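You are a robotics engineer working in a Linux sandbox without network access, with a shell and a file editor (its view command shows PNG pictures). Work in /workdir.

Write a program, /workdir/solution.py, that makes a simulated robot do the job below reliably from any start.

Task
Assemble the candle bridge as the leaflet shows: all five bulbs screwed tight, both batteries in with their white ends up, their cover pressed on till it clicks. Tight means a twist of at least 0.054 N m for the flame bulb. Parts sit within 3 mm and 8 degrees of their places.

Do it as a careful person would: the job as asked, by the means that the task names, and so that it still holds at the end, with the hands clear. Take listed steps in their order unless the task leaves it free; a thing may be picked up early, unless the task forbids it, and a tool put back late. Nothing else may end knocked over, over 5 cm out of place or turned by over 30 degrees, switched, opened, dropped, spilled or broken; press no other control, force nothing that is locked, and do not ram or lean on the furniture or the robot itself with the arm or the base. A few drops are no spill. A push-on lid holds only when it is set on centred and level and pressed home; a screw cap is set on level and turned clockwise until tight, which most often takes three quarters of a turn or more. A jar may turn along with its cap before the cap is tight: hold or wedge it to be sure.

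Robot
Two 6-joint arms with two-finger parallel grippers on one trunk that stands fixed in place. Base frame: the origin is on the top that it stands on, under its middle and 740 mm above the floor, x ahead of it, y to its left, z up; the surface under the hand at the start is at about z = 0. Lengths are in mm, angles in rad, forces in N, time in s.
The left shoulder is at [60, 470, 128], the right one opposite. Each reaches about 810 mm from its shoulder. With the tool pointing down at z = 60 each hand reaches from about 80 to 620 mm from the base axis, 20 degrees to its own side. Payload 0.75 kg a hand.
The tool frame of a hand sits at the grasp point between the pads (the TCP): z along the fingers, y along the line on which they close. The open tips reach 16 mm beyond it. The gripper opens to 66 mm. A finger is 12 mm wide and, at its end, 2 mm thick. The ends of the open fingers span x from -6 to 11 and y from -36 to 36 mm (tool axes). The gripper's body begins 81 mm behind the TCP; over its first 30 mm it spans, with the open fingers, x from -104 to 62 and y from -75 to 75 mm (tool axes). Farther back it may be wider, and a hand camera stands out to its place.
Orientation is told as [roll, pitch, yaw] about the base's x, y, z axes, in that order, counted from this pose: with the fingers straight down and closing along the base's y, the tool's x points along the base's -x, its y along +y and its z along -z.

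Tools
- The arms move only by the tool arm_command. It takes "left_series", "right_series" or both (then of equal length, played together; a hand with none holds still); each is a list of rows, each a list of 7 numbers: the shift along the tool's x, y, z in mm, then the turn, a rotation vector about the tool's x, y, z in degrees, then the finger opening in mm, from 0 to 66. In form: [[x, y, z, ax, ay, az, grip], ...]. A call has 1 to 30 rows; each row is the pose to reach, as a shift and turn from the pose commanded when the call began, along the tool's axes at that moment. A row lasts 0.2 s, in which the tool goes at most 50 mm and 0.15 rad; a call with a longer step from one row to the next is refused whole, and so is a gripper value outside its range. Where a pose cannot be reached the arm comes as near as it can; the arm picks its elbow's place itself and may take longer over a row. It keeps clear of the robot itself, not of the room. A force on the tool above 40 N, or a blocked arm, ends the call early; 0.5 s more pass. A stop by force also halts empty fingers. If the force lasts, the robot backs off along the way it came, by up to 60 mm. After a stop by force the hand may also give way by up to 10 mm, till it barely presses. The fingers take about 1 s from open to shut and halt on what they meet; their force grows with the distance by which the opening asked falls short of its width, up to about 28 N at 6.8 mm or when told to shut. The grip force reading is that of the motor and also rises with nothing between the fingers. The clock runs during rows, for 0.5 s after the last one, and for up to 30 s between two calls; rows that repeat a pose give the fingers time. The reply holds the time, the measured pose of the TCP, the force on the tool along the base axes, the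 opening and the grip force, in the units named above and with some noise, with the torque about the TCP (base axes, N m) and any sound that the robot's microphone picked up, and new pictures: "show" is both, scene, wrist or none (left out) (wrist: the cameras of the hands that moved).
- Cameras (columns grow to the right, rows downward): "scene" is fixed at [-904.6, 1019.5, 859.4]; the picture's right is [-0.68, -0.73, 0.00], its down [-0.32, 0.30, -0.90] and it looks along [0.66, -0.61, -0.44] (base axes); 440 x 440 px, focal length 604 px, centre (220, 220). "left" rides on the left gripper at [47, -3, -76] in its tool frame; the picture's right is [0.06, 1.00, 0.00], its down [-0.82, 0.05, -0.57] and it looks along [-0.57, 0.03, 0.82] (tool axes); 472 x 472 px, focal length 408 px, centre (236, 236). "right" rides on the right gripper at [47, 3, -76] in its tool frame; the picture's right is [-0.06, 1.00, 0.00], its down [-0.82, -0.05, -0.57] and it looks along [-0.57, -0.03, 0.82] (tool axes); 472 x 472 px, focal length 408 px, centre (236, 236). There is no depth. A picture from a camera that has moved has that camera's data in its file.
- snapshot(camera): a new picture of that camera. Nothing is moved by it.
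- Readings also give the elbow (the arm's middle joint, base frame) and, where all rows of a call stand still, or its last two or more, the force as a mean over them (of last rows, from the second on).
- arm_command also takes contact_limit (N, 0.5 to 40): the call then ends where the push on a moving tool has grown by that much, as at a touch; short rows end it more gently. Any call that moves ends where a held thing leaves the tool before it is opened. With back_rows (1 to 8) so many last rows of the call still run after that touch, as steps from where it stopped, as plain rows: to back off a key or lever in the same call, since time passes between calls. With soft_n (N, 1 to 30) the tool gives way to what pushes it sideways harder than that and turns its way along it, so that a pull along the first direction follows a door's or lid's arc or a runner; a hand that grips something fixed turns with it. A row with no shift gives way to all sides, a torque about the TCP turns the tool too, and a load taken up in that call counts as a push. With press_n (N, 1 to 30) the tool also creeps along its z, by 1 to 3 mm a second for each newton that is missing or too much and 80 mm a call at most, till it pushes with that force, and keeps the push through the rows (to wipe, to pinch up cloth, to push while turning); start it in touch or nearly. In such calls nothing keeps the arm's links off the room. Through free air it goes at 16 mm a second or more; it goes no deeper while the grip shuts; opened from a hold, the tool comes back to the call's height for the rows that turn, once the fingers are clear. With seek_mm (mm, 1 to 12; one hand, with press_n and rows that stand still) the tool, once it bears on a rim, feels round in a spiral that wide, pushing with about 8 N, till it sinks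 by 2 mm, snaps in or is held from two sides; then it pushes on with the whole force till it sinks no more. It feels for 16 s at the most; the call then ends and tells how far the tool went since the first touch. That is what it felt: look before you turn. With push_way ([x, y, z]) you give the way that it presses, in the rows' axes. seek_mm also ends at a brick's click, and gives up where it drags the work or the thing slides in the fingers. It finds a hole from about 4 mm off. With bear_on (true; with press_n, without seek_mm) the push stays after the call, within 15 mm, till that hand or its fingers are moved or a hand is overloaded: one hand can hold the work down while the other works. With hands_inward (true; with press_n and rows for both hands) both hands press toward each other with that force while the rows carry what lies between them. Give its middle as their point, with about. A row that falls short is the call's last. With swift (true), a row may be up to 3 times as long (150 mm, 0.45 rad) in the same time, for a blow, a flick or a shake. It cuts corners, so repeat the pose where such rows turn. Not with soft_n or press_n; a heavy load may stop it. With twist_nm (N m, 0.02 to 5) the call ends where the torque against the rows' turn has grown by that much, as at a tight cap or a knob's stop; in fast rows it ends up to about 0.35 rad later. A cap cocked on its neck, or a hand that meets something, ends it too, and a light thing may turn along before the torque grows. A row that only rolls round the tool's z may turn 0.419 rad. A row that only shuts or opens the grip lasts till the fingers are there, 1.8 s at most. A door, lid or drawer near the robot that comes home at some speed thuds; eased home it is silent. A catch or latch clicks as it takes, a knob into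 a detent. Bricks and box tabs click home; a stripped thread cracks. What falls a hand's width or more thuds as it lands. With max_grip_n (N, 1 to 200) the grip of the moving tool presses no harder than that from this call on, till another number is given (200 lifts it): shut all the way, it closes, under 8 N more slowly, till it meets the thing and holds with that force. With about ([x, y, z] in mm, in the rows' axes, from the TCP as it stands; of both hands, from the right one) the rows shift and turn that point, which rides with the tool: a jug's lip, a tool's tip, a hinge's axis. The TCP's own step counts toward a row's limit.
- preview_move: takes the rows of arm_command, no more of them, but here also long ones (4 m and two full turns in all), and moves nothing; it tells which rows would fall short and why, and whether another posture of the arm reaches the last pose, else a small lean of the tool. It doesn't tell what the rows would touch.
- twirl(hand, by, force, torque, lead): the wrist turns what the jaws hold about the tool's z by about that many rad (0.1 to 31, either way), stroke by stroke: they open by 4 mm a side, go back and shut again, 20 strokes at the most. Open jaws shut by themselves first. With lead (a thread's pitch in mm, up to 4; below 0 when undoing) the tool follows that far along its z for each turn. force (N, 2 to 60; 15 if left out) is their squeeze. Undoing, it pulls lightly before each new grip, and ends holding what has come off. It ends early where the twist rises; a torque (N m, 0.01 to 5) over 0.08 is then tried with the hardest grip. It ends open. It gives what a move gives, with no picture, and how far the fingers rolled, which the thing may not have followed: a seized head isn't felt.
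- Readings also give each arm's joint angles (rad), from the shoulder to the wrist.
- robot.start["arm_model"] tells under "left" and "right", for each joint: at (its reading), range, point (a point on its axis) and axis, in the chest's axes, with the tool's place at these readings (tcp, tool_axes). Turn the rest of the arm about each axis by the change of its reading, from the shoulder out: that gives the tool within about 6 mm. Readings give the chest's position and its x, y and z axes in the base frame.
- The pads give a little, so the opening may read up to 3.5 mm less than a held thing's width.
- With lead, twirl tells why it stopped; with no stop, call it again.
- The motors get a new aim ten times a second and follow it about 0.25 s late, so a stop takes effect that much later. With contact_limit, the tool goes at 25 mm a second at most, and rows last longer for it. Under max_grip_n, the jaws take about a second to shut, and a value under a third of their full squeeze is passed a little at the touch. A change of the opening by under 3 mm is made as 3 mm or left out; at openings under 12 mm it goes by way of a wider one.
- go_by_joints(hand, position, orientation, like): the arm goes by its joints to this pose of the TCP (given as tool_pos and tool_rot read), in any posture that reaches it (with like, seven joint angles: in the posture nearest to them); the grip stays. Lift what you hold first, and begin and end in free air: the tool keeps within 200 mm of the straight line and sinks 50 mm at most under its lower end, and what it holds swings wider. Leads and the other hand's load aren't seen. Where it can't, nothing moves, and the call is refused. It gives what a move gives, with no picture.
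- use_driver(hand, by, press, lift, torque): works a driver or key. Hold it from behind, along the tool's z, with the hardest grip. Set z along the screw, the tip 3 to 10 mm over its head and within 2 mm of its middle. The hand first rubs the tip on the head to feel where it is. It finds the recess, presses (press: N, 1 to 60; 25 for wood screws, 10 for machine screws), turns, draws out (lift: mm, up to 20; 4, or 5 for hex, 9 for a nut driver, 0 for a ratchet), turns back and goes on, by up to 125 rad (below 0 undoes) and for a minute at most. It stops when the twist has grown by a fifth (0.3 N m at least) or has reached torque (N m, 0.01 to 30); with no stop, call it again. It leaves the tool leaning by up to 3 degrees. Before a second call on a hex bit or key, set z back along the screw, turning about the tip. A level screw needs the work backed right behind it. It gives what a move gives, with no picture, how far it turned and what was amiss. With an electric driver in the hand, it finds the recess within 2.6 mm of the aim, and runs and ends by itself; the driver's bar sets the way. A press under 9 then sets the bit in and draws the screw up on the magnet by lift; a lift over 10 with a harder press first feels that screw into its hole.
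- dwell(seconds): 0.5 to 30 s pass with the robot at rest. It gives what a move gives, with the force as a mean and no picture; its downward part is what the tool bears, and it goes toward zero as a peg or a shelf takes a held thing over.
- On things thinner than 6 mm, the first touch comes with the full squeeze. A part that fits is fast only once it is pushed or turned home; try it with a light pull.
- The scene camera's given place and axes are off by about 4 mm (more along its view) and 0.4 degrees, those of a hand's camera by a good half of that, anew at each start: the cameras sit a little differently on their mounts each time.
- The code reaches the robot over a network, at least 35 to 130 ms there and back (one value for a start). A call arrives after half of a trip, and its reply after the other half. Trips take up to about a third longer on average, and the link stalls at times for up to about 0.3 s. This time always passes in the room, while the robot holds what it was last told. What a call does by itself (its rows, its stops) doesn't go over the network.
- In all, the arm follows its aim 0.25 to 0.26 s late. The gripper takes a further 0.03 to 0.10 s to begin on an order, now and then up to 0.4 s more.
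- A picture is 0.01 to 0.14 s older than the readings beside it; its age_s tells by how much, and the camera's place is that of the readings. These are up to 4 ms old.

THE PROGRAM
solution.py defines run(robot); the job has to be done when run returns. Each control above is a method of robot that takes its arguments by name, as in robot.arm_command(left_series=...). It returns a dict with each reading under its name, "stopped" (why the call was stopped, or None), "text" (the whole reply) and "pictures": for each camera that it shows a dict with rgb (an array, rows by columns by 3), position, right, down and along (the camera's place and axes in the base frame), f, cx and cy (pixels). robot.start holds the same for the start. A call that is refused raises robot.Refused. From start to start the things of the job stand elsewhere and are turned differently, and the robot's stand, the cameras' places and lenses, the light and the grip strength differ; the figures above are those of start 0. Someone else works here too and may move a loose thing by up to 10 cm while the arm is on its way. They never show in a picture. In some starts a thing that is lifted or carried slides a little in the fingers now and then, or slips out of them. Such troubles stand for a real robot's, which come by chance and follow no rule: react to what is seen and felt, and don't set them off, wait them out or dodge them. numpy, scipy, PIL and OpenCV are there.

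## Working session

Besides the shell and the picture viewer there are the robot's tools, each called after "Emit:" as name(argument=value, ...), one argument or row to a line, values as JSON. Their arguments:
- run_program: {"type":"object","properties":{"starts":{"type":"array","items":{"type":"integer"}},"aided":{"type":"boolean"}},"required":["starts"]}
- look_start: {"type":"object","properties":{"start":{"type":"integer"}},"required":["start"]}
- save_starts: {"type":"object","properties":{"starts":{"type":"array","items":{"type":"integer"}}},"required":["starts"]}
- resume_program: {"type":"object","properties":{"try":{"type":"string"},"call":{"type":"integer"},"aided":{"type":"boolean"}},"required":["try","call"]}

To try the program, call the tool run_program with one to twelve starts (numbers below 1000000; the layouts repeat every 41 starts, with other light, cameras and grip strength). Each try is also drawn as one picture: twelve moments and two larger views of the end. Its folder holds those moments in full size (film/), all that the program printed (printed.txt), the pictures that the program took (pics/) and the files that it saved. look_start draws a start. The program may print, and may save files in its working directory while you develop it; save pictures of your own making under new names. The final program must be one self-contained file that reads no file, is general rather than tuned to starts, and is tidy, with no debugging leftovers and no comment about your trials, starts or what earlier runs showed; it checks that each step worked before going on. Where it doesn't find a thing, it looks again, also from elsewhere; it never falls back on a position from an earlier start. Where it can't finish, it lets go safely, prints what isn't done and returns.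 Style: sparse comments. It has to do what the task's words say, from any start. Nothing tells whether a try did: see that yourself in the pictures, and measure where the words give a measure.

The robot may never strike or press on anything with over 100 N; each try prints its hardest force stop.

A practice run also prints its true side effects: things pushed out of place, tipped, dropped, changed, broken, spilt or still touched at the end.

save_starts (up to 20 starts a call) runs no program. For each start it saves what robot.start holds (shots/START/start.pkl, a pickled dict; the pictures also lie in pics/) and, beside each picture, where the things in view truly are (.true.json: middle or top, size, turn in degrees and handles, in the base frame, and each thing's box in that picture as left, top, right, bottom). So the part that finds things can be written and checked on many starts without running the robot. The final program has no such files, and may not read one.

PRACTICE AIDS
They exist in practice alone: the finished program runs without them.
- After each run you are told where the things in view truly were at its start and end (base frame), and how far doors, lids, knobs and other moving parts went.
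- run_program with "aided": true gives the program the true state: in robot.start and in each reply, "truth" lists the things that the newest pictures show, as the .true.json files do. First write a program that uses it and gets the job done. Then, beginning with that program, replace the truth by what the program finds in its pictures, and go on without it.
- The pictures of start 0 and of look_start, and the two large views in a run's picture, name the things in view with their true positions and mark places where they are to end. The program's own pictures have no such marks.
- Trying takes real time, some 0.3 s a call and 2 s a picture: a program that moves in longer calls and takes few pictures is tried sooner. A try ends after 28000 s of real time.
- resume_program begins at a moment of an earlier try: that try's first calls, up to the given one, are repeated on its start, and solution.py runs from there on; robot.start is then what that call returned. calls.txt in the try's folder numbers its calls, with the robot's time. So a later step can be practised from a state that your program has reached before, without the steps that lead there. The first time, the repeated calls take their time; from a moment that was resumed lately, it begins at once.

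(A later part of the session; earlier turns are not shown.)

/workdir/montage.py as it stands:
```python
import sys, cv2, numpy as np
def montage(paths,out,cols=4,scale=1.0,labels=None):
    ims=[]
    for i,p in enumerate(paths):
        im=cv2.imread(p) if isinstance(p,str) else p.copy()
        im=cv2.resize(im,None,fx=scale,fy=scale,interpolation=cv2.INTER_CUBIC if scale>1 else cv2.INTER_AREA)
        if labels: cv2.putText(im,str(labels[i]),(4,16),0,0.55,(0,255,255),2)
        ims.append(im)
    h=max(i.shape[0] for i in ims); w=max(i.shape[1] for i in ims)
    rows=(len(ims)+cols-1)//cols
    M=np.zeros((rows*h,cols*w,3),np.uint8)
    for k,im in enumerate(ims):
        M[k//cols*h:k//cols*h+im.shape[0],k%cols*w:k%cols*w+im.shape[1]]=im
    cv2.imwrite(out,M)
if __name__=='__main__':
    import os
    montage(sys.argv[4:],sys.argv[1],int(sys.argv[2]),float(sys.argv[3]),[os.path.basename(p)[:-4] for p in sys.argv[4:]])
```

```bash
cd /workdir; cat > stats.py <<'E'
import json,pickle,numpy as np,collections
from collections import defaultdict
allt=defaultdict(list)
for i in list(range(43))+[82,83]:
    try: d=pickle.load(open(f'shots/{i}/start.pkl','rb'))
    except Exception as e: print(i,e); continue
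    T={}
    for c in ['scene','left','right']:
        for x in json.load(open(f'shots/{i}/pics/000_{c}.true.json'))['things']:
            T[(x['name'],tuple(x['centre']))]=x
    b=[x for x in T.values() if x['name']=='candle bridge'][0]
    s=''
    for n in ['candle collar','candle sleeve','battery','flame bulb']:
        L=[x for x in T.values() if x['name']==n]
        s+=f" {n.split()[-1]}:{len(L)} {[x['tilt'] for x in L if x['tilt']>3]}"
        if i<41: allt[n]+=L
    oth=[x for x in T.values() if x['name'] not in ['candle collar','candle sleeve','battery','flame bulb','candle bridge']]
    print(i,b['centre'][:2],b['yaw'],s,[(x['name'],x['centre'],x['size'],x['tilt']) for x in oth])
for n,L in allt.items():
    c=np.array([x['centre'] for x in L]); print(n,c.min(0),c.max(0), collections.Counter((x['centre'][2],x['tilt']) for x in L))
E
sleep 5; python3 stats.py
```

```text
0 [213.0, -21.0] -23.0  collar:4 [29] sleeve:4 [] battery:2 [] bulb:5 [92] []
1 [236.0, -32.0] -169.0  collar:4 [23] sleeve:5 [90] battery:2 [] bulb:4 [] []
2 [220.0, -83.0] -151.0  collar:5 [20, 20, 24] sleeve:5 [90] battery:2 [] bulb:3 [92] []
3 [314.0, -34.0] -15.0  collar:5 [] sleeve:5 [] battery:2 [] bulb:3 [92] []
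4 [334.0, 12.0] 165.0  collar:4 [17] sleeve:5 [90] battery:2 [] bulb:4 [] []
5 [317.0, -45.0] -88.0  collar:4 [24] sleeve:5 [90] battery:2 [] bulb:4 [92] []
6 [272.0, -10.0] -51.0  collar:3 [17] sleeve:5 [] battery:2 [] bulb:5 [] []
7 [287.0, -5.0] -36.0  collar:3 [25] sleeve:5 [90] battery:2 [] bulb:5 [92] []
8 [343.0, -16.0] 10.0  collar:5 [17] sleeve:5 [90] battery:2 [] bulb:3 [] []
9 [221.0, -69.0] -170.0  collar:4 [20, 17] sleeve:5 [] battery:2 [] bulb:3 [] [('battery cover', [231.0, -476.0, 22.0], [55.0, 30.0, 28.0], 0)]
10 [222.0, -8.0] 145.0  collar:5 [25] sleeve:5 [90] battery:2 [] bulb:3 [] []
11 [324.0, -63.0] -95.0  collar:4 [26, 25] sleeve:5 [90] battery:2 [] bulb:4 [] []
12 [241.0, 32.0] 126.0  collar:5 [15, 23] sleeve:5 [90, 90] battery:2 [] bulb:3 [] []
13 [369.0, -20.0] -86.0  collar:3 [] sleeve:4 [] battery:2 [90] bulb:5 [] [('battery cover', [358.0, -436.0, 22.0], [55.0, 30.0, 28.0], 0)]
14 [302.0, 24.0] -19.0  collar:5 [] sleeve:5 [90] battery:2 [90] bulb:3 [] []
15 [321.0, 52.0] -69.0  collar:5 [20] sleeve:5 [90] battery:2 [] bulb:3 [92] []
16 [235.0, -45.0] 130.0  collar:4 [28] sleeve:5 [90] battery:2 [] bulb:2 [92] [('battery cover', [341.0, -439.0, 22.0], [55.0, 30.0, 28.0], 0), ('bridge leaflet', [530.0, -55.0, 133.0], [420.0, 193.0, 265.0], 0)]
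17 [269.0, -12.0] -86.0  collar:5 [] sleeve:5 [90, 90] battery:2 [] bulb:3 [92] []
18 [283.0, -58.0] -150.0  collar:5 [17] sleeve:4 [] battery:2 [] bulb:4 [] []
19 [361.0, -43.0] 24.0  collar:4 [26] sleeve:5 [90] battery:2 [90] bulb:4 [] []
20 [361.0, 3.0] 138.0  collar:4 [] sleeve:4 [90] battery:2 [90] bulb:5 [] []
21 [218.0, -10.0] -165.0  collar:5 [] sleeve:5 [90] battery:1 [] bulb:4 [92] []
22 [341.0, -55.0] -175.0  collar:5 [22, 15, 29] sleeve:5 [90] battery:2 [] bulb:3 [] []
23 [194.0, -63.0] 58.0  collar:4 [] sleeve:4 [] battery:1 [] bulb:4 [92] [('battery cover', [274.0, -470.0, 22.0], [55.0, 30.0, 28.0], 0), ('bridge leaflet', [530.0, -55.0, 133.0], [420.0, 193.0, 265.0], 0)]
24 [233.0, -11.0] -155.0  collar:4 [28] sleeve:5 [90] battery:2 [] bulb:4 [] []
25 [351.0, -58.0] 169.0  collar:5 [] sleeve:5 [] battery:2 [] bulb:3 [92] []
26 [345.0, 2.0] -6.0  collar:4 [] sleeve:5 [90, 90, 90] battery:2 [90] bulb:4 [92] []
27 [337.0, -59.0] -54.0  collar:5 [18] sleeve:5 [90] battery:2 [] bulb:3 [] []
28 [295.0, -15.0] 53.0  collar:5 [] sleeve:5 [90] battery:2 [] bulb:3 [] []
29 [265.0, -65.0] -9.0  collar:4 [17] sleeve:4 [] battery:2 [] bulb:4 [92] [('battery cover', [450.0, -468.0, 22.0], [55.0, 30.0, 28.0], 0)]
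30 [347.0, -9.0] 0.0  collar:5 [26] sleeve:5 [90, 90] battery:0 [] bulb:5 [] []
31 [255.0, 47.0] -100.0  collar:4 [22] sleeve:5 [90] battery:2 [] bulb:4 [] []
32 [256.0, -45.0] -162.0  collar:4 [] sleeve:5 [90, 90] battery:2 [] bulb:4 [] []
33 [299.0, -8.0] 137.0  collar:5 [17] sleeve:5 [90] battery:2 [] bulb:3 [] []
34 [294.0, -49.0] -15.0  collar:4 [22] sleeve:5 [] battery:2 [] bulb:4 [] []
35 [285.0, 45.0] -117.0  collar:5 [] sleeve:5 [90] battery:2 [] bulb:3 [] []
36 [316.0, 22.0] -152.0  collar:5 [19] sleeve:5 [90] battery:2 [] bulb:3 [92] []
37 [352.0, -43.0] 81.0  collar:5 [18, 24] sleeve:5 [] battery:2 [] bulb:3 [92] []
38 [274.0, 9.0] 22.0  collar:5 [] sleeve:5 [] battery:2 [] bulb:3 [] []
39 [351.0, -4.0] -91.0  collar:5 [24, 28, 20] sleeve:5 [] battery:2 [] bulb:3 [] []
40 [215.0, -45.0] -62.0  collar:3 [] sleeve:5 [] battery:2 [] bulb:5 [] []
41 [213.0, -21.0] -23.0  collar:5 [29] sleeve:2 [] battery:2 [] bulb:5 [92] [('battery cover', [307.0, -466.0, 22.0], [55.0, 30.0, 28.0], 0)]
42 [236.0, -32.0] -169.0  collar:5 [23] sleeve:5 [90] battery:2 [] bulb:3 [] []
82 [213.0, -21.0] -23.0  collar:5 [29] sleeve:5 [] battery:1 [] bulb:4 [] []
83 [236.0, -32.0] -169.0  collar:5 [23] sleeve:5 [90] battery:2 [] bulb:3 [] []
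candle collar [ 16. 112.   7.] [539. 479.  15.] Counter({(15.0, 0): 122, (7.0, 0): 22, (11.0, 17): 7, (12.0, 20): 5, (13.0, 24): 4, (13.0, 25): 3, (13.0, 26): 3, (14.0, 28): 3, (14.0, 29): 2, (13.0, 23): 2, (11.0, 15): 2, (12.0, 22): 2, (11.0, 18): 2, (13.0, 22): 1, (12.0, 19): 1})
candle sleeve [207.  92.  11.] [571. 513.  32.] Counter({(32.0, 0): 165, (11.0, 90): 33, (24.0, 0): 1})
battery [ 235. -491.    7.] [562. -98.  33.] Counter({(33.0, 0): 67, (25.0, 0): 6, (7.0, 90): 5})
flame bulb [ 101. -480.    9.] [ 533. -130.   34.] Counter({(34.0, 0): 105, (26.0, 0): 30, (9.0, 92): 10, (17.0, 92): 5})
```

```bash
cd /workdir; cat > solution.py <<'E'
import numpy as np, pickle, os, sys, time
from scipy.spatial.transform import Rotation as Rot
R0=np.diag([-1.,1,-1])
def rpy(r): return Rot.from_euler('xyz',r).as_matrix()@R0
def run(robot):
    print(os.getcwd(), sys.version, os.path.exists('/workdir/montage.py'), __file__ if '__file__' in globals() else None, os.cpu_count())
    print([a for a in dir(robot) if not a.startswith('_')])
    log=[robot.start]
    cmd={h:[np.array(robot.start[h+'_tool_pos'],float),R0.copy()] for h in ('left','right')}
    def go(h,p,r,grip=66,show='wrist'):
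        p0,Ra=cmd[h]; R=rpy(np.radians(r))
        d=Ra.T@(np.array(p)-p0); w=Rot.from_matrix(Ra.T@R).as_rotvec()
        n=int(max(np.linalg.norm(d)/30,np.linalg.norm(w)/0.12))+1
        rows=[list(d*k/n)+list(np.degrees(w)*k/n)+[grip] for k in range(1,n+1)]
        rows+= [rows[-1]]*2
        o=robot.arm_command(**{h+'_series':rows},show=show)
        cmd[h]=[np.array(p,float),R]
        log.append(o)
        print(h,p,r,'->',o[h+'_tool_pos'],np.degrees(o[h+'_tool_rot']).round(1),o[h+'_force'],o['stopped'],o['clock'])
        return o
    go('right',[250,-330,300],[0,0,0],show='none')
    o=go('left',[360,50,290],[0,-20,0])
    print(o['text'])
    go('left',[360,-50,290],[0,-20,0])
    go('left',[360,-120,290],[0,-20,0])
    go('left',[340,50,220],[0,-20,0])
    go('left',[340,-50,220],[0,-20,0])
    go('left',[340,-120,220],[0,-20,0])
    go('left',[300,-21,250],[0,35,0])
    go('left',[270,-21,200],[0,20,0])
    go('left',[200,-21,180],[0,0,0])
    go('left',[330,280,280],[0,35,0])
    go('right',[330,-330,280],[0,35,0])
    go('right',[330,-330,180],[0,20,0])
    pickle.dump(log,open('log.pkl','wb'))
E
```

```text
(no output)
```

Emit:
run_program(
  starts=[0],
  aided=true,
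)

```text
start 0: the program ran to its end; ended at 23 s after 13 calls; force stops 0; side effects: none; picture: runs/005_start0/film.png
truly, at the start (base frame, mm): candle bridge middle [213.0, -21.0, 64.0], turned -23.0 degrees; candle collar middle [127.0, 204.0, 14.0], turned -168.0 degrees; candle sleeve middle [400.0, 220.0, 32.0], turned -13.0 degrees; candle collar middle [54.0, 263.0, 7.0], turned 93.0 degrees; candle sleeve middle [398.0, 345.0, 32.0], turned 56.0 degrees; candle collar middle [294.0, 156.0, 15.0], turned -54.0 degrees; candle sleeve middle [350.0, 325.0, 32.0], turned -90.0 degrees; candle collar middle [247.0, 248.0, 15.0], turned 47.0 degrees; candle sleeve middle [207.0, 177.0, 32.0], turned -102.0 degrees; battery middle [251.0, -220.0, 25.0], turned -24.0 degrees; battery middle [235.0, -434.0, 33.0], turned -152.0 degrees; flame bulb middle [150.0, -362.0, 34.0], turned -96.0 degrees; flame bulb middle [109.0, -181.0, 9.0], turned -176.0 degrees; flame bulb middle [186.0, -443.0, 34.0], turned 111.0 degrees; flame bulb middle [371.0, -456.0, 34.0], turned 33.0 degrees; flame bulb middle [307.0, -238.0, 34.0], turned 54.0 degrees
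truly, at the end (base frame, mm): candle bridge middle [213.0, -21.0, 64.0], turned -23.0 degrees; candle collar middle [127.0, 204.0, 14.0], turned -168.0 degrees; candle sleeve middle [400.0, 220.0, 32.0], turned -13.0 degrees; candle collar middle [54.0, 263.0, 7.0], turned 93.0 degrees; candle sleeve middle [398.0, 345.0, 32.0], turned 56.0 degrees; candle collar middle [175.0, 354.0, 15.0], turned -15.0 degrees; candle sleeve middle [258.0, 341.0, 32.0], turned -66.0 degrees; candle collar middle [294.0, 156.0, 15.0], turned -54.0 degrees; candle sleeve middle [350.0, 325.0, 32.0], turned -90.0 degrees; candle collar middle [247.0, 248.0, 15.0], turned 47.0 degrees; candle sleeve middle [207.0, 177.0, 32.0], turned -102.0 degrees; battery middle [251.0, -220.0, 25.0], turned -24.0 degrees; battery middle [235.0, -434.0, 33.0], turned -152.0 degrees; flame bulb middle [150.0, -362.0, 34.0], turned -96.0 degrees; flame bulb middle [109.0, -181.0, 9.0], turned -176.0 degrees; flame bulb middle [186.0, -443.0, 34.0], turned 111.0 degrees
/workdir/runs/005_start0 3.13.15 (main, Aug  5 2026, 12:25:43) [GCC 15.3.0] True solution.py 2
['Refused', 'start']
right [250, -330, 300] [0, 0, 0] -> [251.8, -328.1, 299.1] [-0.6  0.6  0.1] [7.9, 6.9, 6.4] None 2.0
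left [360, 50, 290] [0, -20, 0] -> [359.2, 51.3, 289.9] [  0.7 -19.1   0.1] [-8.5, 16.0, -11.4] None 3.6
clock: 3.6
left_tool_pos: [359.2, 51.3, 289.9]
left_tool_rot: [0.012, -0.333, 0.002]
left_force: [-8.5, 16.0, -11.4]
left_mean force: [-8.52, 15.34, -10.72]
left_ft_torque: [0.19, 0.29, 0.05]
left_grip_width: 65.9
left_finger_force: 0.1
left_joint angles: [1.065, 0.569, 0.0, 0.553, -0.309, 1.854, 0.956]
left_elbow: [162.8, 285.1, 349.0]
right_tool_pos: [251.7, -328.3, 299.0]
right_tool_rot: [-0.01, 0.011, 0.002]
right_force: [7.2, 7.1, 5.3]
right_mean force: [7.17, 7.35, 5.53]
right_ft_torque: [0.06, -0.12, -0.03]
right_grip_width: 65.9
right_finger_force: 0.1
right_joint angles: [0.639, -0.361, 0.0, 1.7, -0.002, 1.819, 0.635]
right_elbow: [18.8, -500.0, 430.0]
left joints allow a turn about the tool's z of: [4.014, -2.094]
chest position: [-0.1, -0.0, 127.9]
chest axes: [[1.0, 0.0, 0.0], [0.0, 1.0, 0.0], [0.0, 0.0, 1.0]]
left [360, -50, 290] [0, -20, 0] -> [359.3, 38.2, 291.2] [  0.9 -19.3  -0.4] [-2.6, 7.7, -3.0] None 4.3
left [360, -120, 290] [0, -20, 0] -> [359.0, 37.1, 291.6] [  0.7 -19.5  -0.4] [0.2, 0.4, 2.2] None 5.1
left [340, 50, 220] [0, -20, 0] -> [339.3, 205.2, 217.4] [  1.  -19.1  -0.3] [8.6, -13.3, 6.4] None 7.7
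left [340, -50, 220] [0, -20, 0] -> [337.4, 108.3, 223.8] [  0.2 -19.7  -0.3] [-7.4, 14.3, -6.8] None 9.5
left [340, -120, 220] [0, -20, 0] -> [337.5, 37.7, 223.3] [  0.3 -19.7  -0.3] [-9.1, 20.0, -10.3] None 11.1
left [300, -21, 250] [0, 35, 0] -> [299.4, 134.4, 257.7] [-0.5 34.5 -0.4] [0.3, -1.3, 4.2] None 13.6
left [270, -21, 200] [0, 20, 0] -> [270.6, 134.9, 195.3] [ 1.3 21.3  0.3] [13.3, -15.0, 3.6] None 15.2
left [200, -21, 180] [0, 0, 0] -> [199.1, 135.4, 178.1] [ 1.4  0.6 -0.1] [7.6, -14.0, 3.5] None 16.8
left [330, 280, 280] [0, 35, 0] -> [317.5, 413.8, 274.9] [-0.5 32.6 -0.1] [-14.3, 0.8, -8.9] None 19.8
right [330, -330, 280] [0, 35, 0] -> [319.4, -331.6, 283.1] [-0.2 31.4  0.1] [-15.3, -4.6, -10.4] None 21.6
right [330, -330, 180] [0, 20, 0] -> [330.4, -330.4, 176.9] [-0.5 17.6 -0.2] [16.3, 5.6, 3.8] None 23.4
```

```bash
cd /workdir; ls runs/005_start0 runs/005_start0/pics runs/005_start0/film; cat runs/005_start0/calls.txt | cut -c1-200; python3 -c "
from montage import *
import glob,cv2
fs=sorted(glob.glob('runs/005_start0/pics/*.png'))
fs=[f for f in fs if '000_' not in f]
montage([cv2.rotate(cv2.imread(f),cv2.ROTATE_180) for f in fs],'v/a.png',4,1,[f[-13:] for f in fs])
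"
```

```text
runs/005_start0:
calls.txt
film
film.png
log.pkl
pics
printed.txt
solution.py

runs/005_start0/film:
00_0s.png
01_0s.png
02_5s.png
03_5s.png
04_11s.png
05_11s.png
06_17s.png
07_17s.png
08_23s.png
09_23s.png
10_23s.png
11_23s.png

runs/005_start0/pics:
000_left.json
000_left.png
000_right.json
000_right.png
000_scene.json
000_scene.png
002_left.json
002_left.png
003_left.json
003_left.png
004_left.json
004_left.png
006_left.json
006_left.png
007_left.json
007_left.png
008_left.json
008_left.png
010_left.json
010_left.png
011_left.json
011_left.png
012_left.json
012_left.png
014_left.json
014_left.png
015_right.json
015_right.png
016_right.json
016_right.png
1 2.0 s arm_command
2 3.6 s arm_command
3 4.3 s arm_command
4 5.1 s arm_command
5 7.7 s arm_command
6 9.5 s arm_command
7 11.1 s arm_command
8 13.6 s arm_command
9 15.2 s arm_command
10 16.8 s arm_command
11 19.8 s arm_command
12 21.6 s arm_command
13 23.4 s arm_command
```

View /workdir/v/a.png

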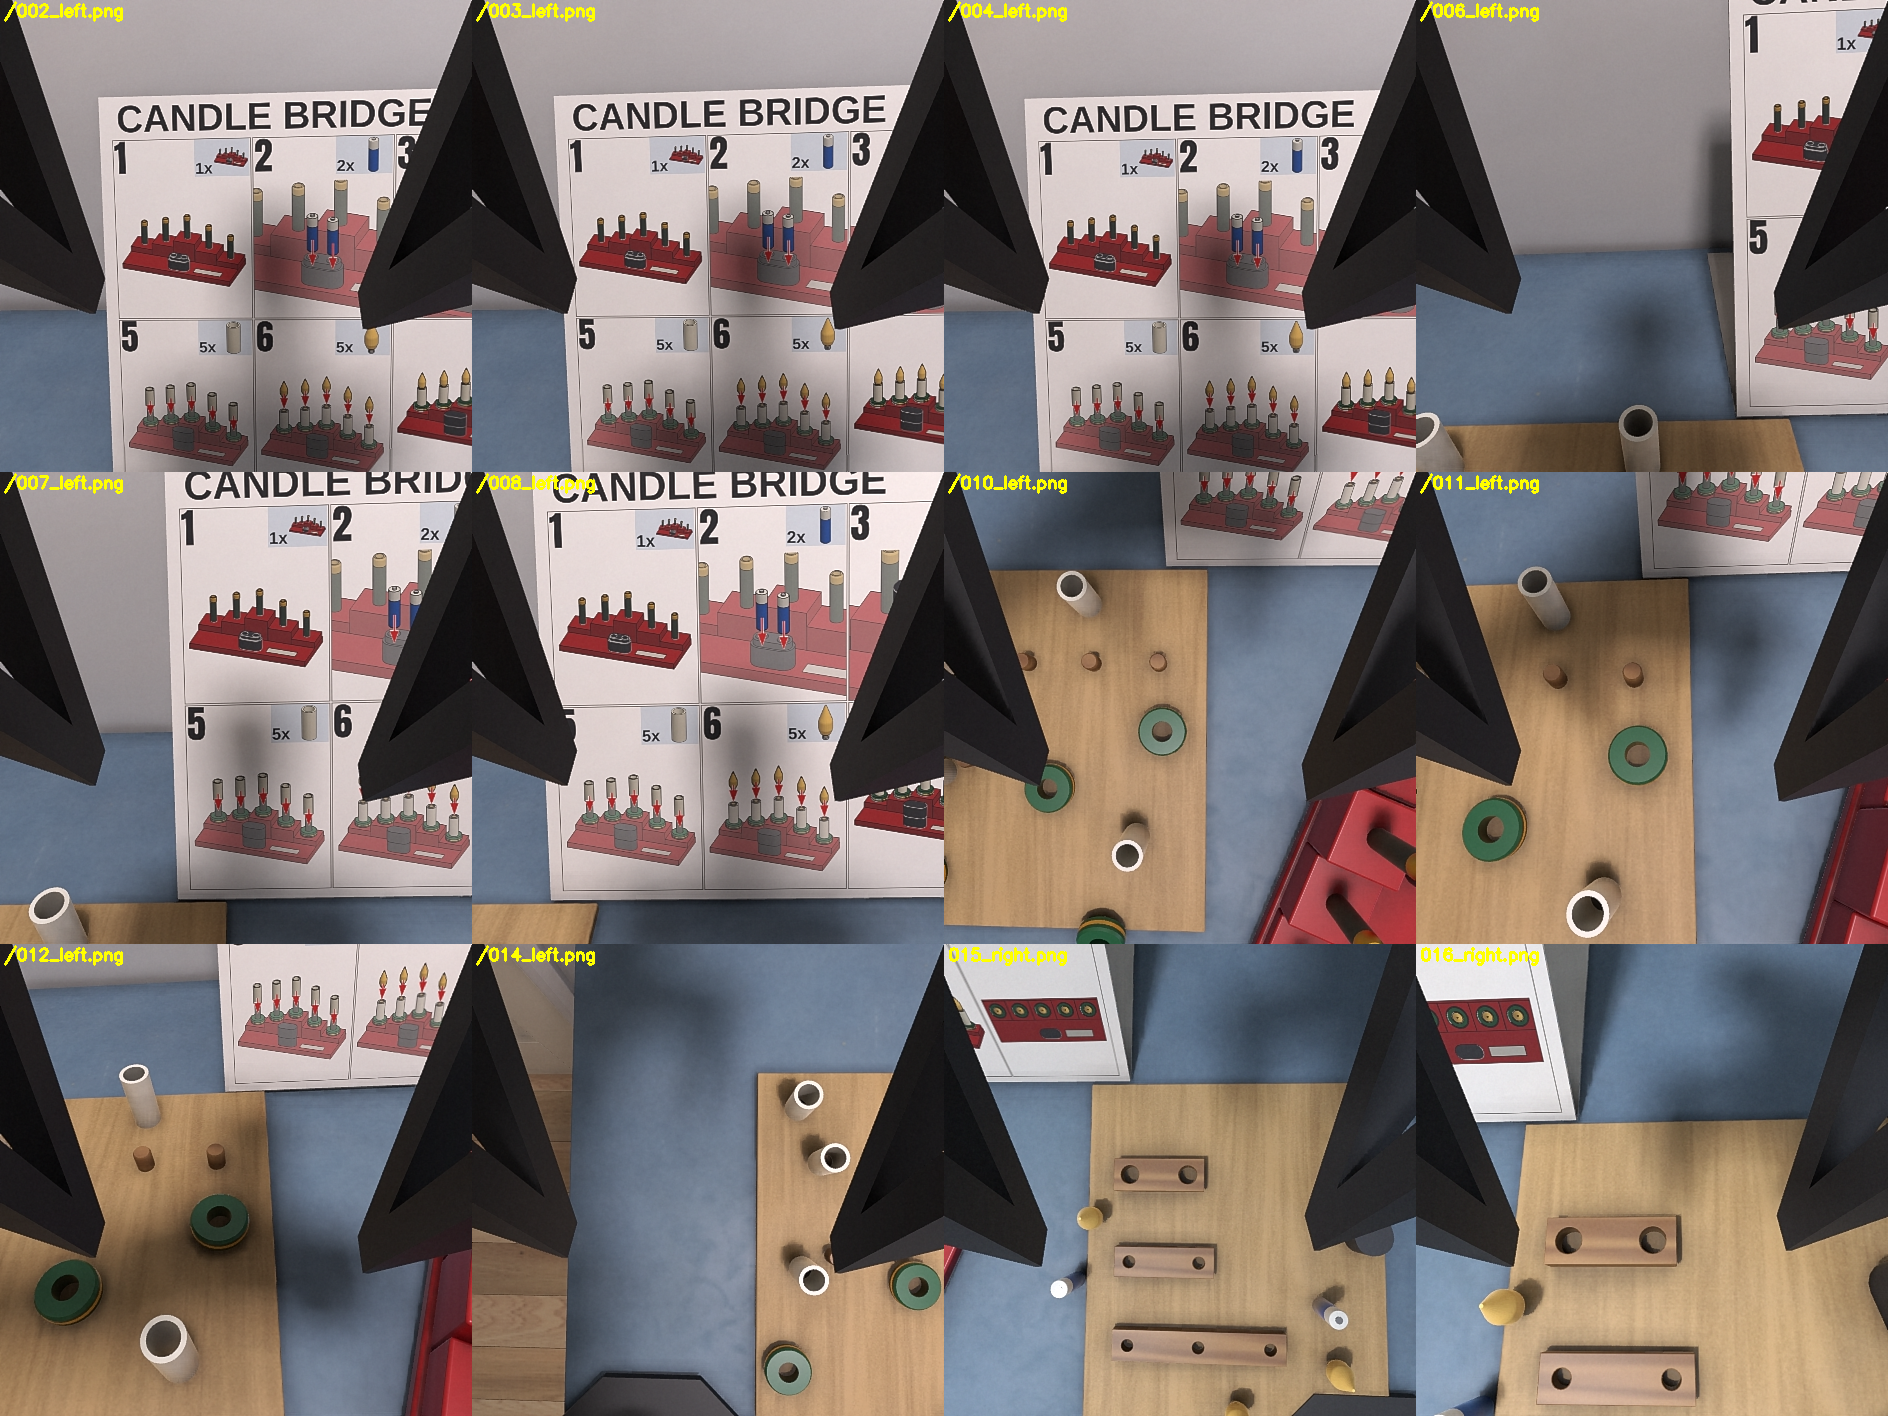

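View /workdir/runs/005_start0/film.png

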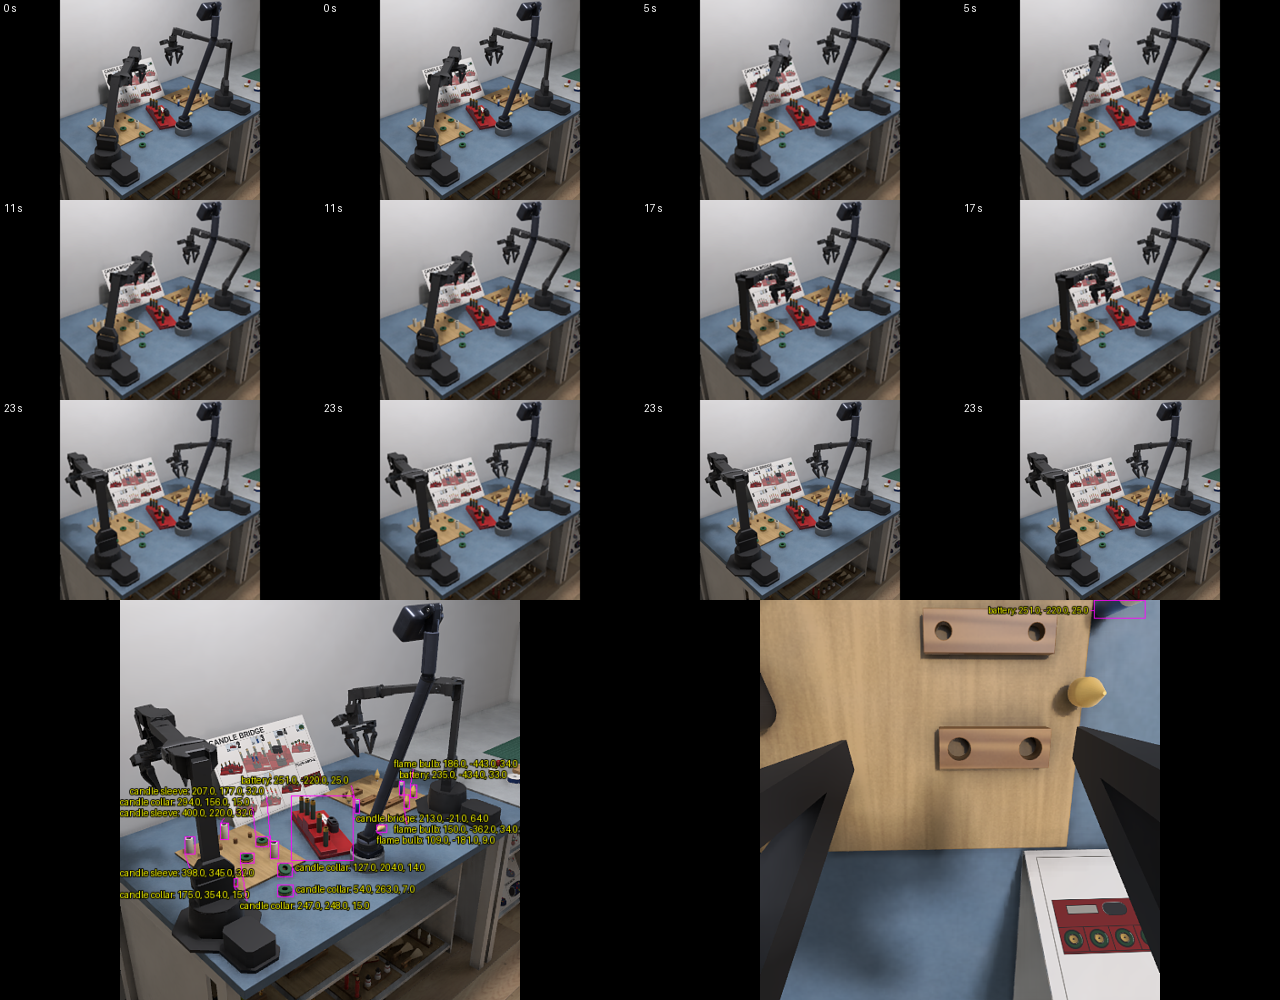

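```bash
cd /workdir; cat > kin.py <<'E'
import numpy as np
from scipy.spatial.transform import Rotation as Rot
R0=np.diag([-1.,1,-1])
def rpy(r): return Rot.from_euler('xyz',r).as_matrix()@R0
def rot(v):
    v=np.asarray(v,float); a=np.linalg.norm(v)
    if a<1e-12: return np.eye(3)
    k=v/a; K=np.array([[0,-k[2],k[1]],[k[2],0,-k[0]],[-k[1],k[0],0]])
    return np.eye(3)+np.sin(a)*K+(1-np.cos(a))*K@K
def logR(R): return Rot.from_matrix(R).as_rotvec()
IDX=[0,1,3,4,5,6]
class Kin:
    def __init__(s,start,h):
        m=start['arm_model'][h]
        s.q0=np.array(m['at'])[IDX]; s.rng=np.array(m['range'])[IDX]
        c=np.array(start['chest position']); 
        s.pt=np.array(m['point'])[IDX]+c; s.ax=np.array(m['axis'])[IDX]; s.ax/=np.linalg.norm(s.ax,axis=1)[:,None]
        s.p0=np.array(m['tcp'])+c; u,_,vt=np.linalg.svd(np.array(m['tool_axes']).T); s.R0=u@vt
    def fk(s,q,jac=False):
        R=np.eye(3); t=np.zeros(3); A=[];P=[]
        for i in range(6):
            A.append(R@s.ax[i]); P.append(R@s.pt[i]+t)
            Ri=rot(s.ax[i]*(q[i]-s.q0[i])); t=t+R@(s.pt[i]-Ri@s.pt[i]); R=R@Ri
        p=R@s.p0+t; R=R@s.R0
        if not jac: return p,R
        A=np.array(A);P=np.array(P)
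        return p,R,np.vstack([np.cross(A,p-P).T,A.T]),P
    def ik(s,p,R,q):
        q=np.array(q,float)
        for _ in range(40):
            pp,RR,J,_=s.fk(q,True); e=np.r_[p-pp,logR(R@RR.T)*200]; J=J*np.r_[1,1,1,200,200,200][:,None]
            if np.abs(e).max()<1e-3: break
            d=np.linalg.solve(J.T@J+np.eye(6)*10,J.T@e); q=np.clip(q+d*min(1,0.4/np.abs(d).max()),s.rng[:,0],s.rng[:,1])
        return q,np.linalg.norm(e)
E
python3 -c "
from kin import *
import pickle
np.set_printoptions(precision=2,suppress=True,linewidth=150)
L=pickle.load(open('runs/005_start0/log.pkl','rb'))
print(L[2].keys())
for h in ['left','right']:
    K=Kin(L[0],h)
    print(np.linalg.norm(np.diff(K.pt,axis=0),axis=1),np.linalg.norm(K.p0-K.pt[4]))
    p,R,J,P=K.fk(np.zeros(6),True); print(p,R,P,J[3:].T)
    for o in L:
        q=np.array(o[h+'_joint angles'])[IDX]; p,R=K.fk(q)
        Rm=rpy(o[h+'_tool_rot']); s=''
        if h in o['pictures']:
            c=o['pictures'][h]; s=(Rm.T@(c['position']-o[h+'_tool_pos']),Rm.T@c['along'])
        print(h,q,p-o[h+'_tool_pos'],np.degrees(logR(R@Rm.T)),s)
print(L[-1]['truth'])
"
```

```text
dict_keys(['stopped', 'text', 'clock', 'left_tool_pos', 'left_tool_rot', 'left_force', 'left_mean force', 'left_ft_torque', 'left_grip_width', 'left_finger_force', 'left_joint angles', 'left_elbow', 'right_tool_pos', 'right_tool_rot', 'right_force', 'right_mean force', 'right_ft_torque', 'right_grip_width', 'right_finger_force', 'right_joint angles', 'right_elbow', "left joints allow a turn about the tool's z of", 'chest position', 'chest axes', 'truth', 'pictures'])
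[ 48.   305.85 200.07  99.94 104.81] 199.7246855048218
[119.14 470.01 927.65] [[ 1.  0. -0.]
 [-0.  1.  0.]
 [ 0. -0.  1.]] [[ 59.9  470.    79.9 ]
 [ 59.9  470.   127.9 ]
 [119.43 469.98 427.91]
 [119.33 470.   627.98]
 [119.31 470.07 727.92]
 [119.3  470.01 832.74]] [[ 0.  0. -1.]
 [-0.  1.  0.]
 [-0.  1. -0.]
 [ 0. -0. -1.]
 [ 0.  1. -0.]
 [ 0. -0. -1.]]
left [0.95 0.58 0.72 0.   1.86 0.95] [0.49 0.05 0.06] [ 0.02 -0.05  0.05] (array([ 45.17,  -3.58, -75.54]), array([-0.57,  0.03,  0.82]))
left [0.95 0.58 0.72 0.   1.86 0.95] [ 0.1   0.41 -0.09] [0.08 0.06 0.  ] 
left [ 1.06  0.57  0.55 -0.31  1.85  0.96] [-0.55 -0.1   0.18] [ 0.1   0.02 -0.01] (array([ 45.37,  -3.46, -75.1 ]), array([-0.57,  0.03,  0.82]))
left [ 1.08  0.73  0.24 -0.33  1.99  0.91] [-0.36 -0.42 -0.44] [ 0.01 -0.   -0.09] (array([ 45.51,  -3.47, -75.13]), array([-0.57,  0.03,  0.82]))
left [ 1.08  0.74  0.22 -0.33  2.    0.91] [-0.27 -0.07  0.6 ] [-0.1  -0.01 -0.09] (array([ 45.54,  -3.37, -75.13]), array([-0.57,  0.03,  0.82]))
left [ 0.9  -0.05  1.7  -0.28  1.3   0.94] [ 0.1  -0.15  0.63] [-0.04 -0.08  0.09] (array([ 45.59,  -3.63, -74.99]), array([-0.58,  0.03,  0.82]))
left [ 1.04  0.2   1.36 -0.3   1.41  1.06] [-0.13 -0.01 -0.13] [0.   0.01 0.03] (array([ 45.51,  -3.38, -74.84]), array([-0.57,  0.03,  0.82]))
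left [ 1.12  0.45  0.99 -0.31  1.55  1.1 ] [-0.21  0.04 -0.39] [0.06 0.03 0.  ] (array([ 45.38,  -3.53, -74.91]), array([-0.58,  0.03,  0.82]))
left [0.76 0.48 0.91 0.49 2.16 0.95] [ 0.07  0.15 -0.48] [ 0.03  0.03 -0.02] (array([ 45.4 ,  -3.35, -76.15]), array([-0.57,  0.03,  0.82]))
left [0.87 0.29 1.34 0.28 1.77 0.9 ] [ 0.05  0.22 -0.24] [-0.05  0.05  0.13] (array([ 45.62,  -3.27, -76.22]), array([-0.58,  0.03,  0.82]))
left [1.18 0.04 1.69 0.   1.44 1.17] [ 0.08 -0.37  0.37] [-0.09 -0.01  0.02] (array([ 45.52,  -3.77, -75.82]), array([-0.57,  0.03,  0.82]))
left [0.15 0.03 1.48 0.11 2.19 0.19] [-0.34 -0.41  0.01] [-0.03 -0.05  0.02] (array([ 45.81,  -3.71, -76.44]), array([-0.58,  0.03,  0.82]))
left [0.15 0.04 1.48 0.11 2.19 0.19] [ 0.04  0.08 -0.36] [ 0.04 -0.01  0.16] 
left [0.15 0.04 1.48 0.11 2.19 0.19] [-0.01  0.06 -0.36] [ 0.04 -0.01  0.05] 
[ 48.   305.92 199.92 100.01 104.71] 199.711717232615
[ 119.43 -470.06  927.6 ] [[ 1. -0. -0.]
 [ 0.  1. -0.]
 [ 0.  0.  1.]] [[  59.9  -470.     79.9 ]
 [  59.9  -470.    127.9 ]
 [ 119.48 -469.99  427.96]
 [ 119.52 -470.01  627.88]
 [ 119.51 -469.99  727.89]
 [ 119.43 -470.02  832.6 ]] [[ 0.  0.  1.]
 [-0.  1.  0.]
 [-0.  1. -0.]
 [ 0. -0.  1.]
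 [-0.  1.  0.]
 [ 0. -0.  1.]]
right [ 0.86  0.02  1.27 -0.    1.86  0.85] [-0.41 -0.03 -0.14] [-0.09  0.06  0.04] (array([ 46.67,   2.71, -76.2 ]), array([-0.57, -0.04,  0.82]))
right [ 0.64 -0.36  1.7  -0.    1.82  0.64] [-0.26 -0.01 -0.25] [-0.07  0.02  0.04] 
right [ 0.64 -0.36  1.7  -0.    1.82  0.64] [-0.16  0.19 -0.15] [-0.07  0.02  0.04] 
right [ 0.64 -0.36  1.7  -0.    1.82  0.64] [-0.27  0.13 -0.72] [-0.14  0.11  0.04] 
right [ 0.64 -0.36  1.7  -0.    1.82  0.64] [-0.45  0.03 -0.15] [-0.07  0.02  0.04] 
right [ 0.64 -0.36  1.7  -0.    1.82  0.64] [-0.25  0.13 -0.05] [-0.07  0.02  0.04] 
right [ 0.64 -0.36  1.7  -0.    1.82  0.64] [-0.15  0.25 -0.34] [-0.11  0.07  0.04] 
right [ 0.64 -0.36  1.7  -0.    1.82  0.64] [-0.33  0.15  0.14] [-0.04 -0.03  0.04] 
right [ 0.64 -0.36  1.7  -0.    1.82  0.64] [ 0.06 -0.04  0.04] [-0.04 -0.03 -0.07] 
right [ 0.64 -0.36  1.7  -0.    1.82  0.64] [ 0.26  0.06 -0.06] [-0.04 -0.03  0.04] 
right [ 0.64 -0.37  1.7  -0.    1.82  0.64] [ 0.08 -0.04  0.31] [ 0.03 -0.12  0.04] 
right [ 0.64 -0.37  1.7  -0.    1.82  0.64] [0.18 0.06 0.21] [ 0.03 -0.12  0.04] 
right [0.37 0.11 1.35 0.23 2.19 0.45] [-0.33  0.1  -0.2 ] [-0.09 -0.05  0.01] (array([ 47.03,   2.87, -75.92]), array([-0.58, -0.04,  0.82]))
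right [0.4  0.02 1.75 0.11 1.66 0.4 ] [-0.34 -0.05 -0.46] [ 0.01  0.1  -0.04] (array([ 46.74,   2.55, -75.95]), array([-0.57, -0.03,  0.82]))
[{'name': 'candle bridge', 'centre': [213.0, -21.0, 64.0], 'size': [280.0, 120.0, 128.0], 'yaw': -23.0, 'tilt': 0, 'foot_top_z': [0.0, 128.0]}, {'name': 'candle collar', 'centre': [127.0, 204.0, 14.0], 'size': [39.0, 39.0, 13.0], 'yaw': -168.0, 'tilt': 29, 'foot_top_z': [-3.0, 30.0]}, {'name': 'candle collar', 'centre': [54.0, 263.0, 7.0], 'size': [39.0, 39.0, 13.0], 'yaw': 93.0, 'tilt': 0, 'foot_top_z': [0.0, 13.0]}, {'name': 'candle sleeve', 'centre': [398.0, 345.0, 32.0], 'size': [22.0, 22.0, 48.0], 'yaw': 56.0, 'tilt': 0, 'foot_top_z': [8.0, 56.0]}, {'name': 'candle collar', 'centre': [175.0, 354.0, 15.0], 'size': [39.0, 39.0, 13.0], 'yaw': -15.0, 'tilt': 0, 'foot_top_z': [8.0, 21.0]}, {'name': 'candle sleeve', 'centre': [258.0, 341.0, 32.0], 'size': [22.0, 22.0, 48.0], 'yaw': -66.0, 'tilt': 0, 'foot_top_z': [8.0, 56.0]}, {'name': 'candle collar', 'centre': [294.0, 156.0, 15.0], 'size': [39.0, 39.0, 13.0], 'yaw': -54.0, 'tilt': 0, 'foot_top_z': [8.0, 21.0]}, {'name': 'candle sleeve', 'centre': [350.0, 325.0, 32.0], 'size': [22.0, 22.0, 48.0], 'yaw': -90.0, 'tilt': 0, 'foot_top_z': [8.0, 56.0]}, {'name': 'candle collar', 'centre': [247.0, 248.0, 15.0], 'size': [39.0, 39.0, 13.0], 'yaw': 47.0, 'tilt': 0, 'foot_top_z': [8.0, 21.0]}, {'name': 'candle sleeve', 'centre': [207.0, 177.0, 32.0], 'size': [22.0, 22.0, 48.0], 'yaw': -102.0, 'tilt': 0, 'foot_top_z': [8.0, 56.0]}, {'name': 'battery', 'centre': [251.0, -220.0, 25.0], 'size': [14.0, 14.0, 50.0], 'yaw': -24.0, 'tilt': 0, 'foot_top_z': [0.0, 51.0]}, {'name': 'battery', 'centre': [235.0, -434.0, 33.0], 'size': [14.0, 14.0, 50.0], 'yaw': -152.0, 'tilt': 0, 'foot_top_z': [8.0, 59.0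]}, {'name': 'flame bulb', 'centre': [150.0, -362.0, 34.0], 'size': [19.0, 19.0, 51.0], 'yaw': -96.0, 'tilt': 0, 'foot_top_z': [8.0, 59.0]}, {'name': 'flame bulb', 'centre': [109.0, -181.0, 9.0], 'size': [19.0, 19.0, 51.0], 'yaw': -176.0, 'tilt': 92, 'foot_top_z': [-3.0, 22.0]}, {'name': 'flame bulb', 'centre': [186.0, -443.0, 34.0], 'size': [19.0, 19.0, 51.0], 'yaw': 111.0, 'tilt': 0, 'foot_top_z': [8.0, 59.0]}, {'name': 'flame bulb', 'centre': [371.0, -456.0, 34.0], 'size': [19.0, 19.0, 51.0], 'yaw': 33.0, 'tilt': 0, 'foot_top_z': [8.0, 59.0]}]
```

```bash
cd /workdir; cat > dev.py <<'E'
import numpy as np, pickle
from kin import *
np.set_printoptions(precision=2,suppress=True,linewidth=170)
CAMP={'left':np.array([46.,-3,-76]),'right':np.array([47.,3,-76])}
class Dev:
    def __init__(s,robot):
        s.r=robot; s.o=robot.start; s.log=[robot.start]
        s.K={h:Kin(robot.start,h) for h in CAMP}
        s.cmd={h:[np.array(s.o[h+'_tool_pos'],float),R0.copy()] for h in CAMP}
        s.grip={h:66 for h in CAMP}
    def q(s,h): return np.array(s.o[h+'_joint angles'])[IDX]
    def pose(s,h): return np.array(s.o[h+'_tool_pos']),rpy(s.o[h+'_tool_rot'])
    def reach(s,h,p,R):
        q,e=s.K[h].ik(np.array(p,float),R,s.q(h)); return e<0.1 and q[2]>0.4
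    def rec(s,o,h=None,tag=''):
        o=dict(o); o['cmd']={k:(v[0].copy(),v[1].copy()) for k,v in s.cmd.items()}; o['tag']=tag; o['hand']=h
        s.log.append(o)
        if 'left_tool_pos' in o: s.o=o
        return o
    def go(s,h,p,R,grip=None,show='none',step=30,hold=2,tag='',quiet=False,**kw):
        if grip is not None: s.grip[h]=grip
        if np.shape(R)==(3,): R=rpy(np.radians(R))
        p=np.array(p,float)
        p0,Ra=s.cmd[h]
        d=Ra.T@(p-p0); w=logR(Ra.T@R)
        n=int(max(np.linalg.norm(d)/step,np.linalg.norm(w)/0.13))+1
        if n+hold>30:
            s.go(h,(p0+p)/2,Ra@rot(w/2),step=step,hold=0,quiet=True,**kw); return s.go(h,p,R,show=show,step=step,hold=hold,tag=tag,quiet=quiet,**kw)
        rows=[[float(x) for x in list(d*k/n)+list(np.degrees(w)*k/n)+[s.grip[h]]] for k in range(1,n+1)]
        rows+= [rows[-1]]*hold
        o=s.r.arm_command(**{h+'_series':rows},show=show,**kw)
        s.cmd[h]=[p,R]
        o=s.rec(o,h,tag)
        pm,Rm=s.pose(h)
        if not quiet: print(len(s.log)-1,tag,h,p,'err',pm-p,np.degrees(logR(Rm@R.T)),'F',o[h+'_force'],'g',o[h+'_grip_width'],o[h+'_finger_force'],o['stopped'],o['clock'])
        return o
    def save(s): pickle.dump(s.log,open('log.pkl','wb'))
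def toolR(az,tilt,roll=0):
    "az: heading of the camera's view; tilt: + fingers swing away from the heading (camera looks more down)"
    return rpy(np.radians([roll,tilt,az]))
def view(h,target,dist,az,tilt,roll=0):
    R=toolR(az,tilt,roll)
    along=R@np.array([-0.57,0,0.82])
    return np.array(target)-along*dist-R@CAMP[h],R
E
cat > solution.py <<'E'
import sys; sys.path.insert(0,'/workdir')
from dev import *
def run(robot):
    D=Dev(robot)
    B=np.array([213,-21,50.])
    rng=np.random.default_rng(0)
    D.go('left',[250,300,260],[0,0,0])
    for h in ['right','left']:
        sg=1 if h=='right' else -1
        n=0
        views=[]
        while len(views)<18:
            az=sg*rng.uniform(-10,130); tilt=rng.uniform(-25,35); dist=rng.uniform(210,340)
            p,R=view(h,B+rng.normal(size=3)*[15,15,0],dist,az,tilt,rng.normal()*4)
            if p[2]<165 or p[0]<150 or p[0]>300 or not D.reach(h,p,R): continue
            views.append((sg*az,p,R))
        views.sort(key=lambda v:v[0])
        for _,p,R in views: D.go(h,p,R,show='wrist')
        D.go(h,[250,-sg*300,260],[0,0,0])
    D.save()
E
```

```text
(no output)
```

Emit:
run_program(
  starts=[0],
  aided=true,
)

```text
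start 0: the program ran to its end; ended at 78 s after 39 calls; force stops 0; side effects: none; picture: runs/006_start0/film.png
truly, at the start (base frame, mm): candle bridge middle [213.0, -21.0, 64.0], turned -23.0 degrees; candle collar middle [127.0, 204.0, 14.0], turned -168.0 degrees; candle sleeve middle [400.0, 220.0, 32.0], turned -13.0 degrees; candle collar middle [54.0, 263.0, 7.0], turned 93.0 degrees; candle sleeve middle [398.0, 345.0, 32.0], turned 56.0 degrees; candle collar middle [294.0, 156.0, 15.0], turned -54.0 degrees; candle sleeve middle [350.0, 325.0, 32.0], turned -90.0 degrees; candle collar middle [247.0, 248.0, 15.0], turned 47.0 degrees; candle sleeve middle [207.0, 177.0, 32.0], turned -102.0 degrees; battery middle [251.0, -220.0, 25.0], turned -24.0 degrees; battery middle [235.0, -434.0, 33.0], turned -152.0 degrees; flame bulb middle [150.0, -362.0, 34.0], turned -96.0 degrees; flame bulb middle [109.0, -181.0, 9.0], turned -176.0 degrees; flame bulb middle [186.0, -443.0, 34.0], turned 111.0 degrees; flame bulb middle [371.0, -456.0, 34.0], turned 33.0 degrees; flame bulb middle [307.0, -238.0, 34.0], turned 54.0 degrees
truly, at the end (base frame, mm): candle bridge middle [213.0, -21.0, 64.0], turned -23.0 degrees; candle collar middle [127.0, 204.0, 14.0], turned -168.0 degrees; candle sleeve middle [400.0, 220.0, 32.0], turned -13.0 degrees; candle collar middle [54.0, 263.0, 7.0], turned 93.0 degrees; candle sleeve middle [398.0, 345.0, 32.0], turned 56.0 degrees; candle collar middle [294.0, 156.0, 15.0], turned -54.0 degrees; candle collar middle [247.0, 248.0, 15.0], turned 47.0 degrees; candle sleeve middle [207.0, 177.0, 32.0], turned -102.0 degrees; battery middle [251.0, -220.0, 25.0], turned -24.0 degrees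; battery middle [235.0, -434.0, 33.0], turned -152.0 degrees; flame bulb middle [150.0, -362.0, 34.0], turned -96.0 degrees; flame bulb middle [109.0, -181.0, 9.0], turned -176.0 degrees; flame bulb middle [186.0, -443.0, 34.0], turned 111.0 degrees; flame bulb middle [371.0, -456.0, 34.0], turned 33.0 degrees; flame bulb middle [307.0, -238.0, 34.0], turned 54.0 degrees; battery cover middle [307.0, -466.0, 22.0], turned -164.0 degrees
13  4.22] [-0.15 -0.18  0.51] F [0.5, 4.7, 7.3] g 65.9 0.0 None 33.3
19  right [246.72 -70.74 195.54] err [ -1.32   2.74 -12.44] [-2.42  0.2  -0.08] F [6.5, 22.7, 4.8] g 65.9 0.0 None 34.7
20  right [ 250. -300.  260.] err [ 1.4  1.9 -0.2] [-0.8   0.63  0.52] F [8.4, 9.2, 5.1] g 65.9 0.0 None 39.3
21  left [156.1   -1.4  173.61] err [-0.1   2.8   4.79] [ 0.35 -0.23  0.25] F [-5.4, 23.1, -8.4] g 65.9 0.1 None 42.7
22  left [159.96  67.51 175.13] err [-0.56 -1.01 -5.03] [1.86 0.27 0.04] F [3.9, -18.3, 3.5] g 65.9 0.1 None 44.3
23  left [191.    49.55 231.8 ] err [-1.9   1.55  4.5 ] [ 0.54 -0.36  0.06] F [-8.0, 20.6, -11.4] g 65.9 0.0 None 45.9
24  left [172.18 142.14 176.94] err [-0.28  0.16  0.56] [1.2  0.37 0.07] F [5.5, -12.1, 3.8] g 65.9 0.0 None 47.6
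25  left [199.39  50.74 182.82] err [0.31 1.66 4.58] [ 0.02  0.11 -0.04] F [-5.8, 21.4, -7.5] g 65.9 0.1 None 49.6
26  left [202.1  156.03 217.74] err [-0.7  -1.03  0.06] [ 1.17  0.34 -0.11] F [3.9, -13.1, 5.2] g 65.9 0.1 None 51.4
27  left [231.65  30.63 235.07] err [-0.35  1.57  5.13] [0.33 0.13 0.2 ] F [-8.4, 26.2, -13.5] g 65.9 0.1 None 53.4
28  left [198.06  87.58 205.42] err [ 0.74 -1.18 -4.92] [ 1.84  0.5  -0.03] F [4.7, -17.4, 4.5] g 65.9 0.1 None 55.0
29  left [231.71 163.25 166.49] err [-0.21 -0.15 -0.39] [ 1.31  0.74 -0.24] F [7.9, -11.4, 3.5] g 65.9 0.0 None 56.8
30  left [237.66  34.79 175.64] err [-0.96  3.21  4.86] [ 0.26  0.27 -0.17] F [-7.0, 17.5, -7.0] g 65.9 0.2 None 58.8
31  left [227.58  64.61 193.05] err [ 0.32 -0.91 -6.55] [ 1.92  0.82 -0.11] F [8.6, -17.9, 4.1] g 65.9 0.0 None 60.2
32  left [191.01  88.41 247.68] err [ 0.19 -1.91 -9.38] [ 2.23  0.71 -0.36] F [1.0, 0.7, -7.2] g 65.9 0.0 None 61.8
33  left [282.2   71.91 177.28] err [-0.8   0.99  8.42] [ 0.11 -0.33 -0.18] F [1.5, -3.4, 7.0] g 65.9 0.0 None 63.5
34  left [272.88 163.02 179.94] err [-0.28  0.18 -2.24] [1.12 0.82 0.02] F [9.3, -10.4, 2.6] g 65.9 0.1 None 65.3
35  left [230.74  20.57 199.98] err [1.96 1.33 5.12] [ 0.28 -0.16 -0.01] F [-7.7, 26.3, -10.8] g 65.9 0.1 None 67.5
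36  left [294.73 154.39 168.87] err [ 1.27 -0.59 -2.77] [ 1.08  1.03 -0.22] F [10.1, -11.8, 2.7] g 65.9 0.0 None 69.7
37  left [208.47  32.2  237.62] err [-0.57  3.    3.68] [ 0.18 -0.13  0.15] F [-5.8, 27.3, -12.7] g 65.9 0.1 None 71.9
38  left [194.03  -4.54 189.58] err [-0.43  0.54  7.62] [0.23 0.01 0.28] F [0.6, -5.2, 6.4] g 65.9 0.1 None 73.5
39  left [250. 300. 260.] err [ 0.4 -0.5  3.3] [ 0.4   0.57 -0.4 ] F [8.2, -8.5, 7.5] g 65.9 0.1 None 78.0
```

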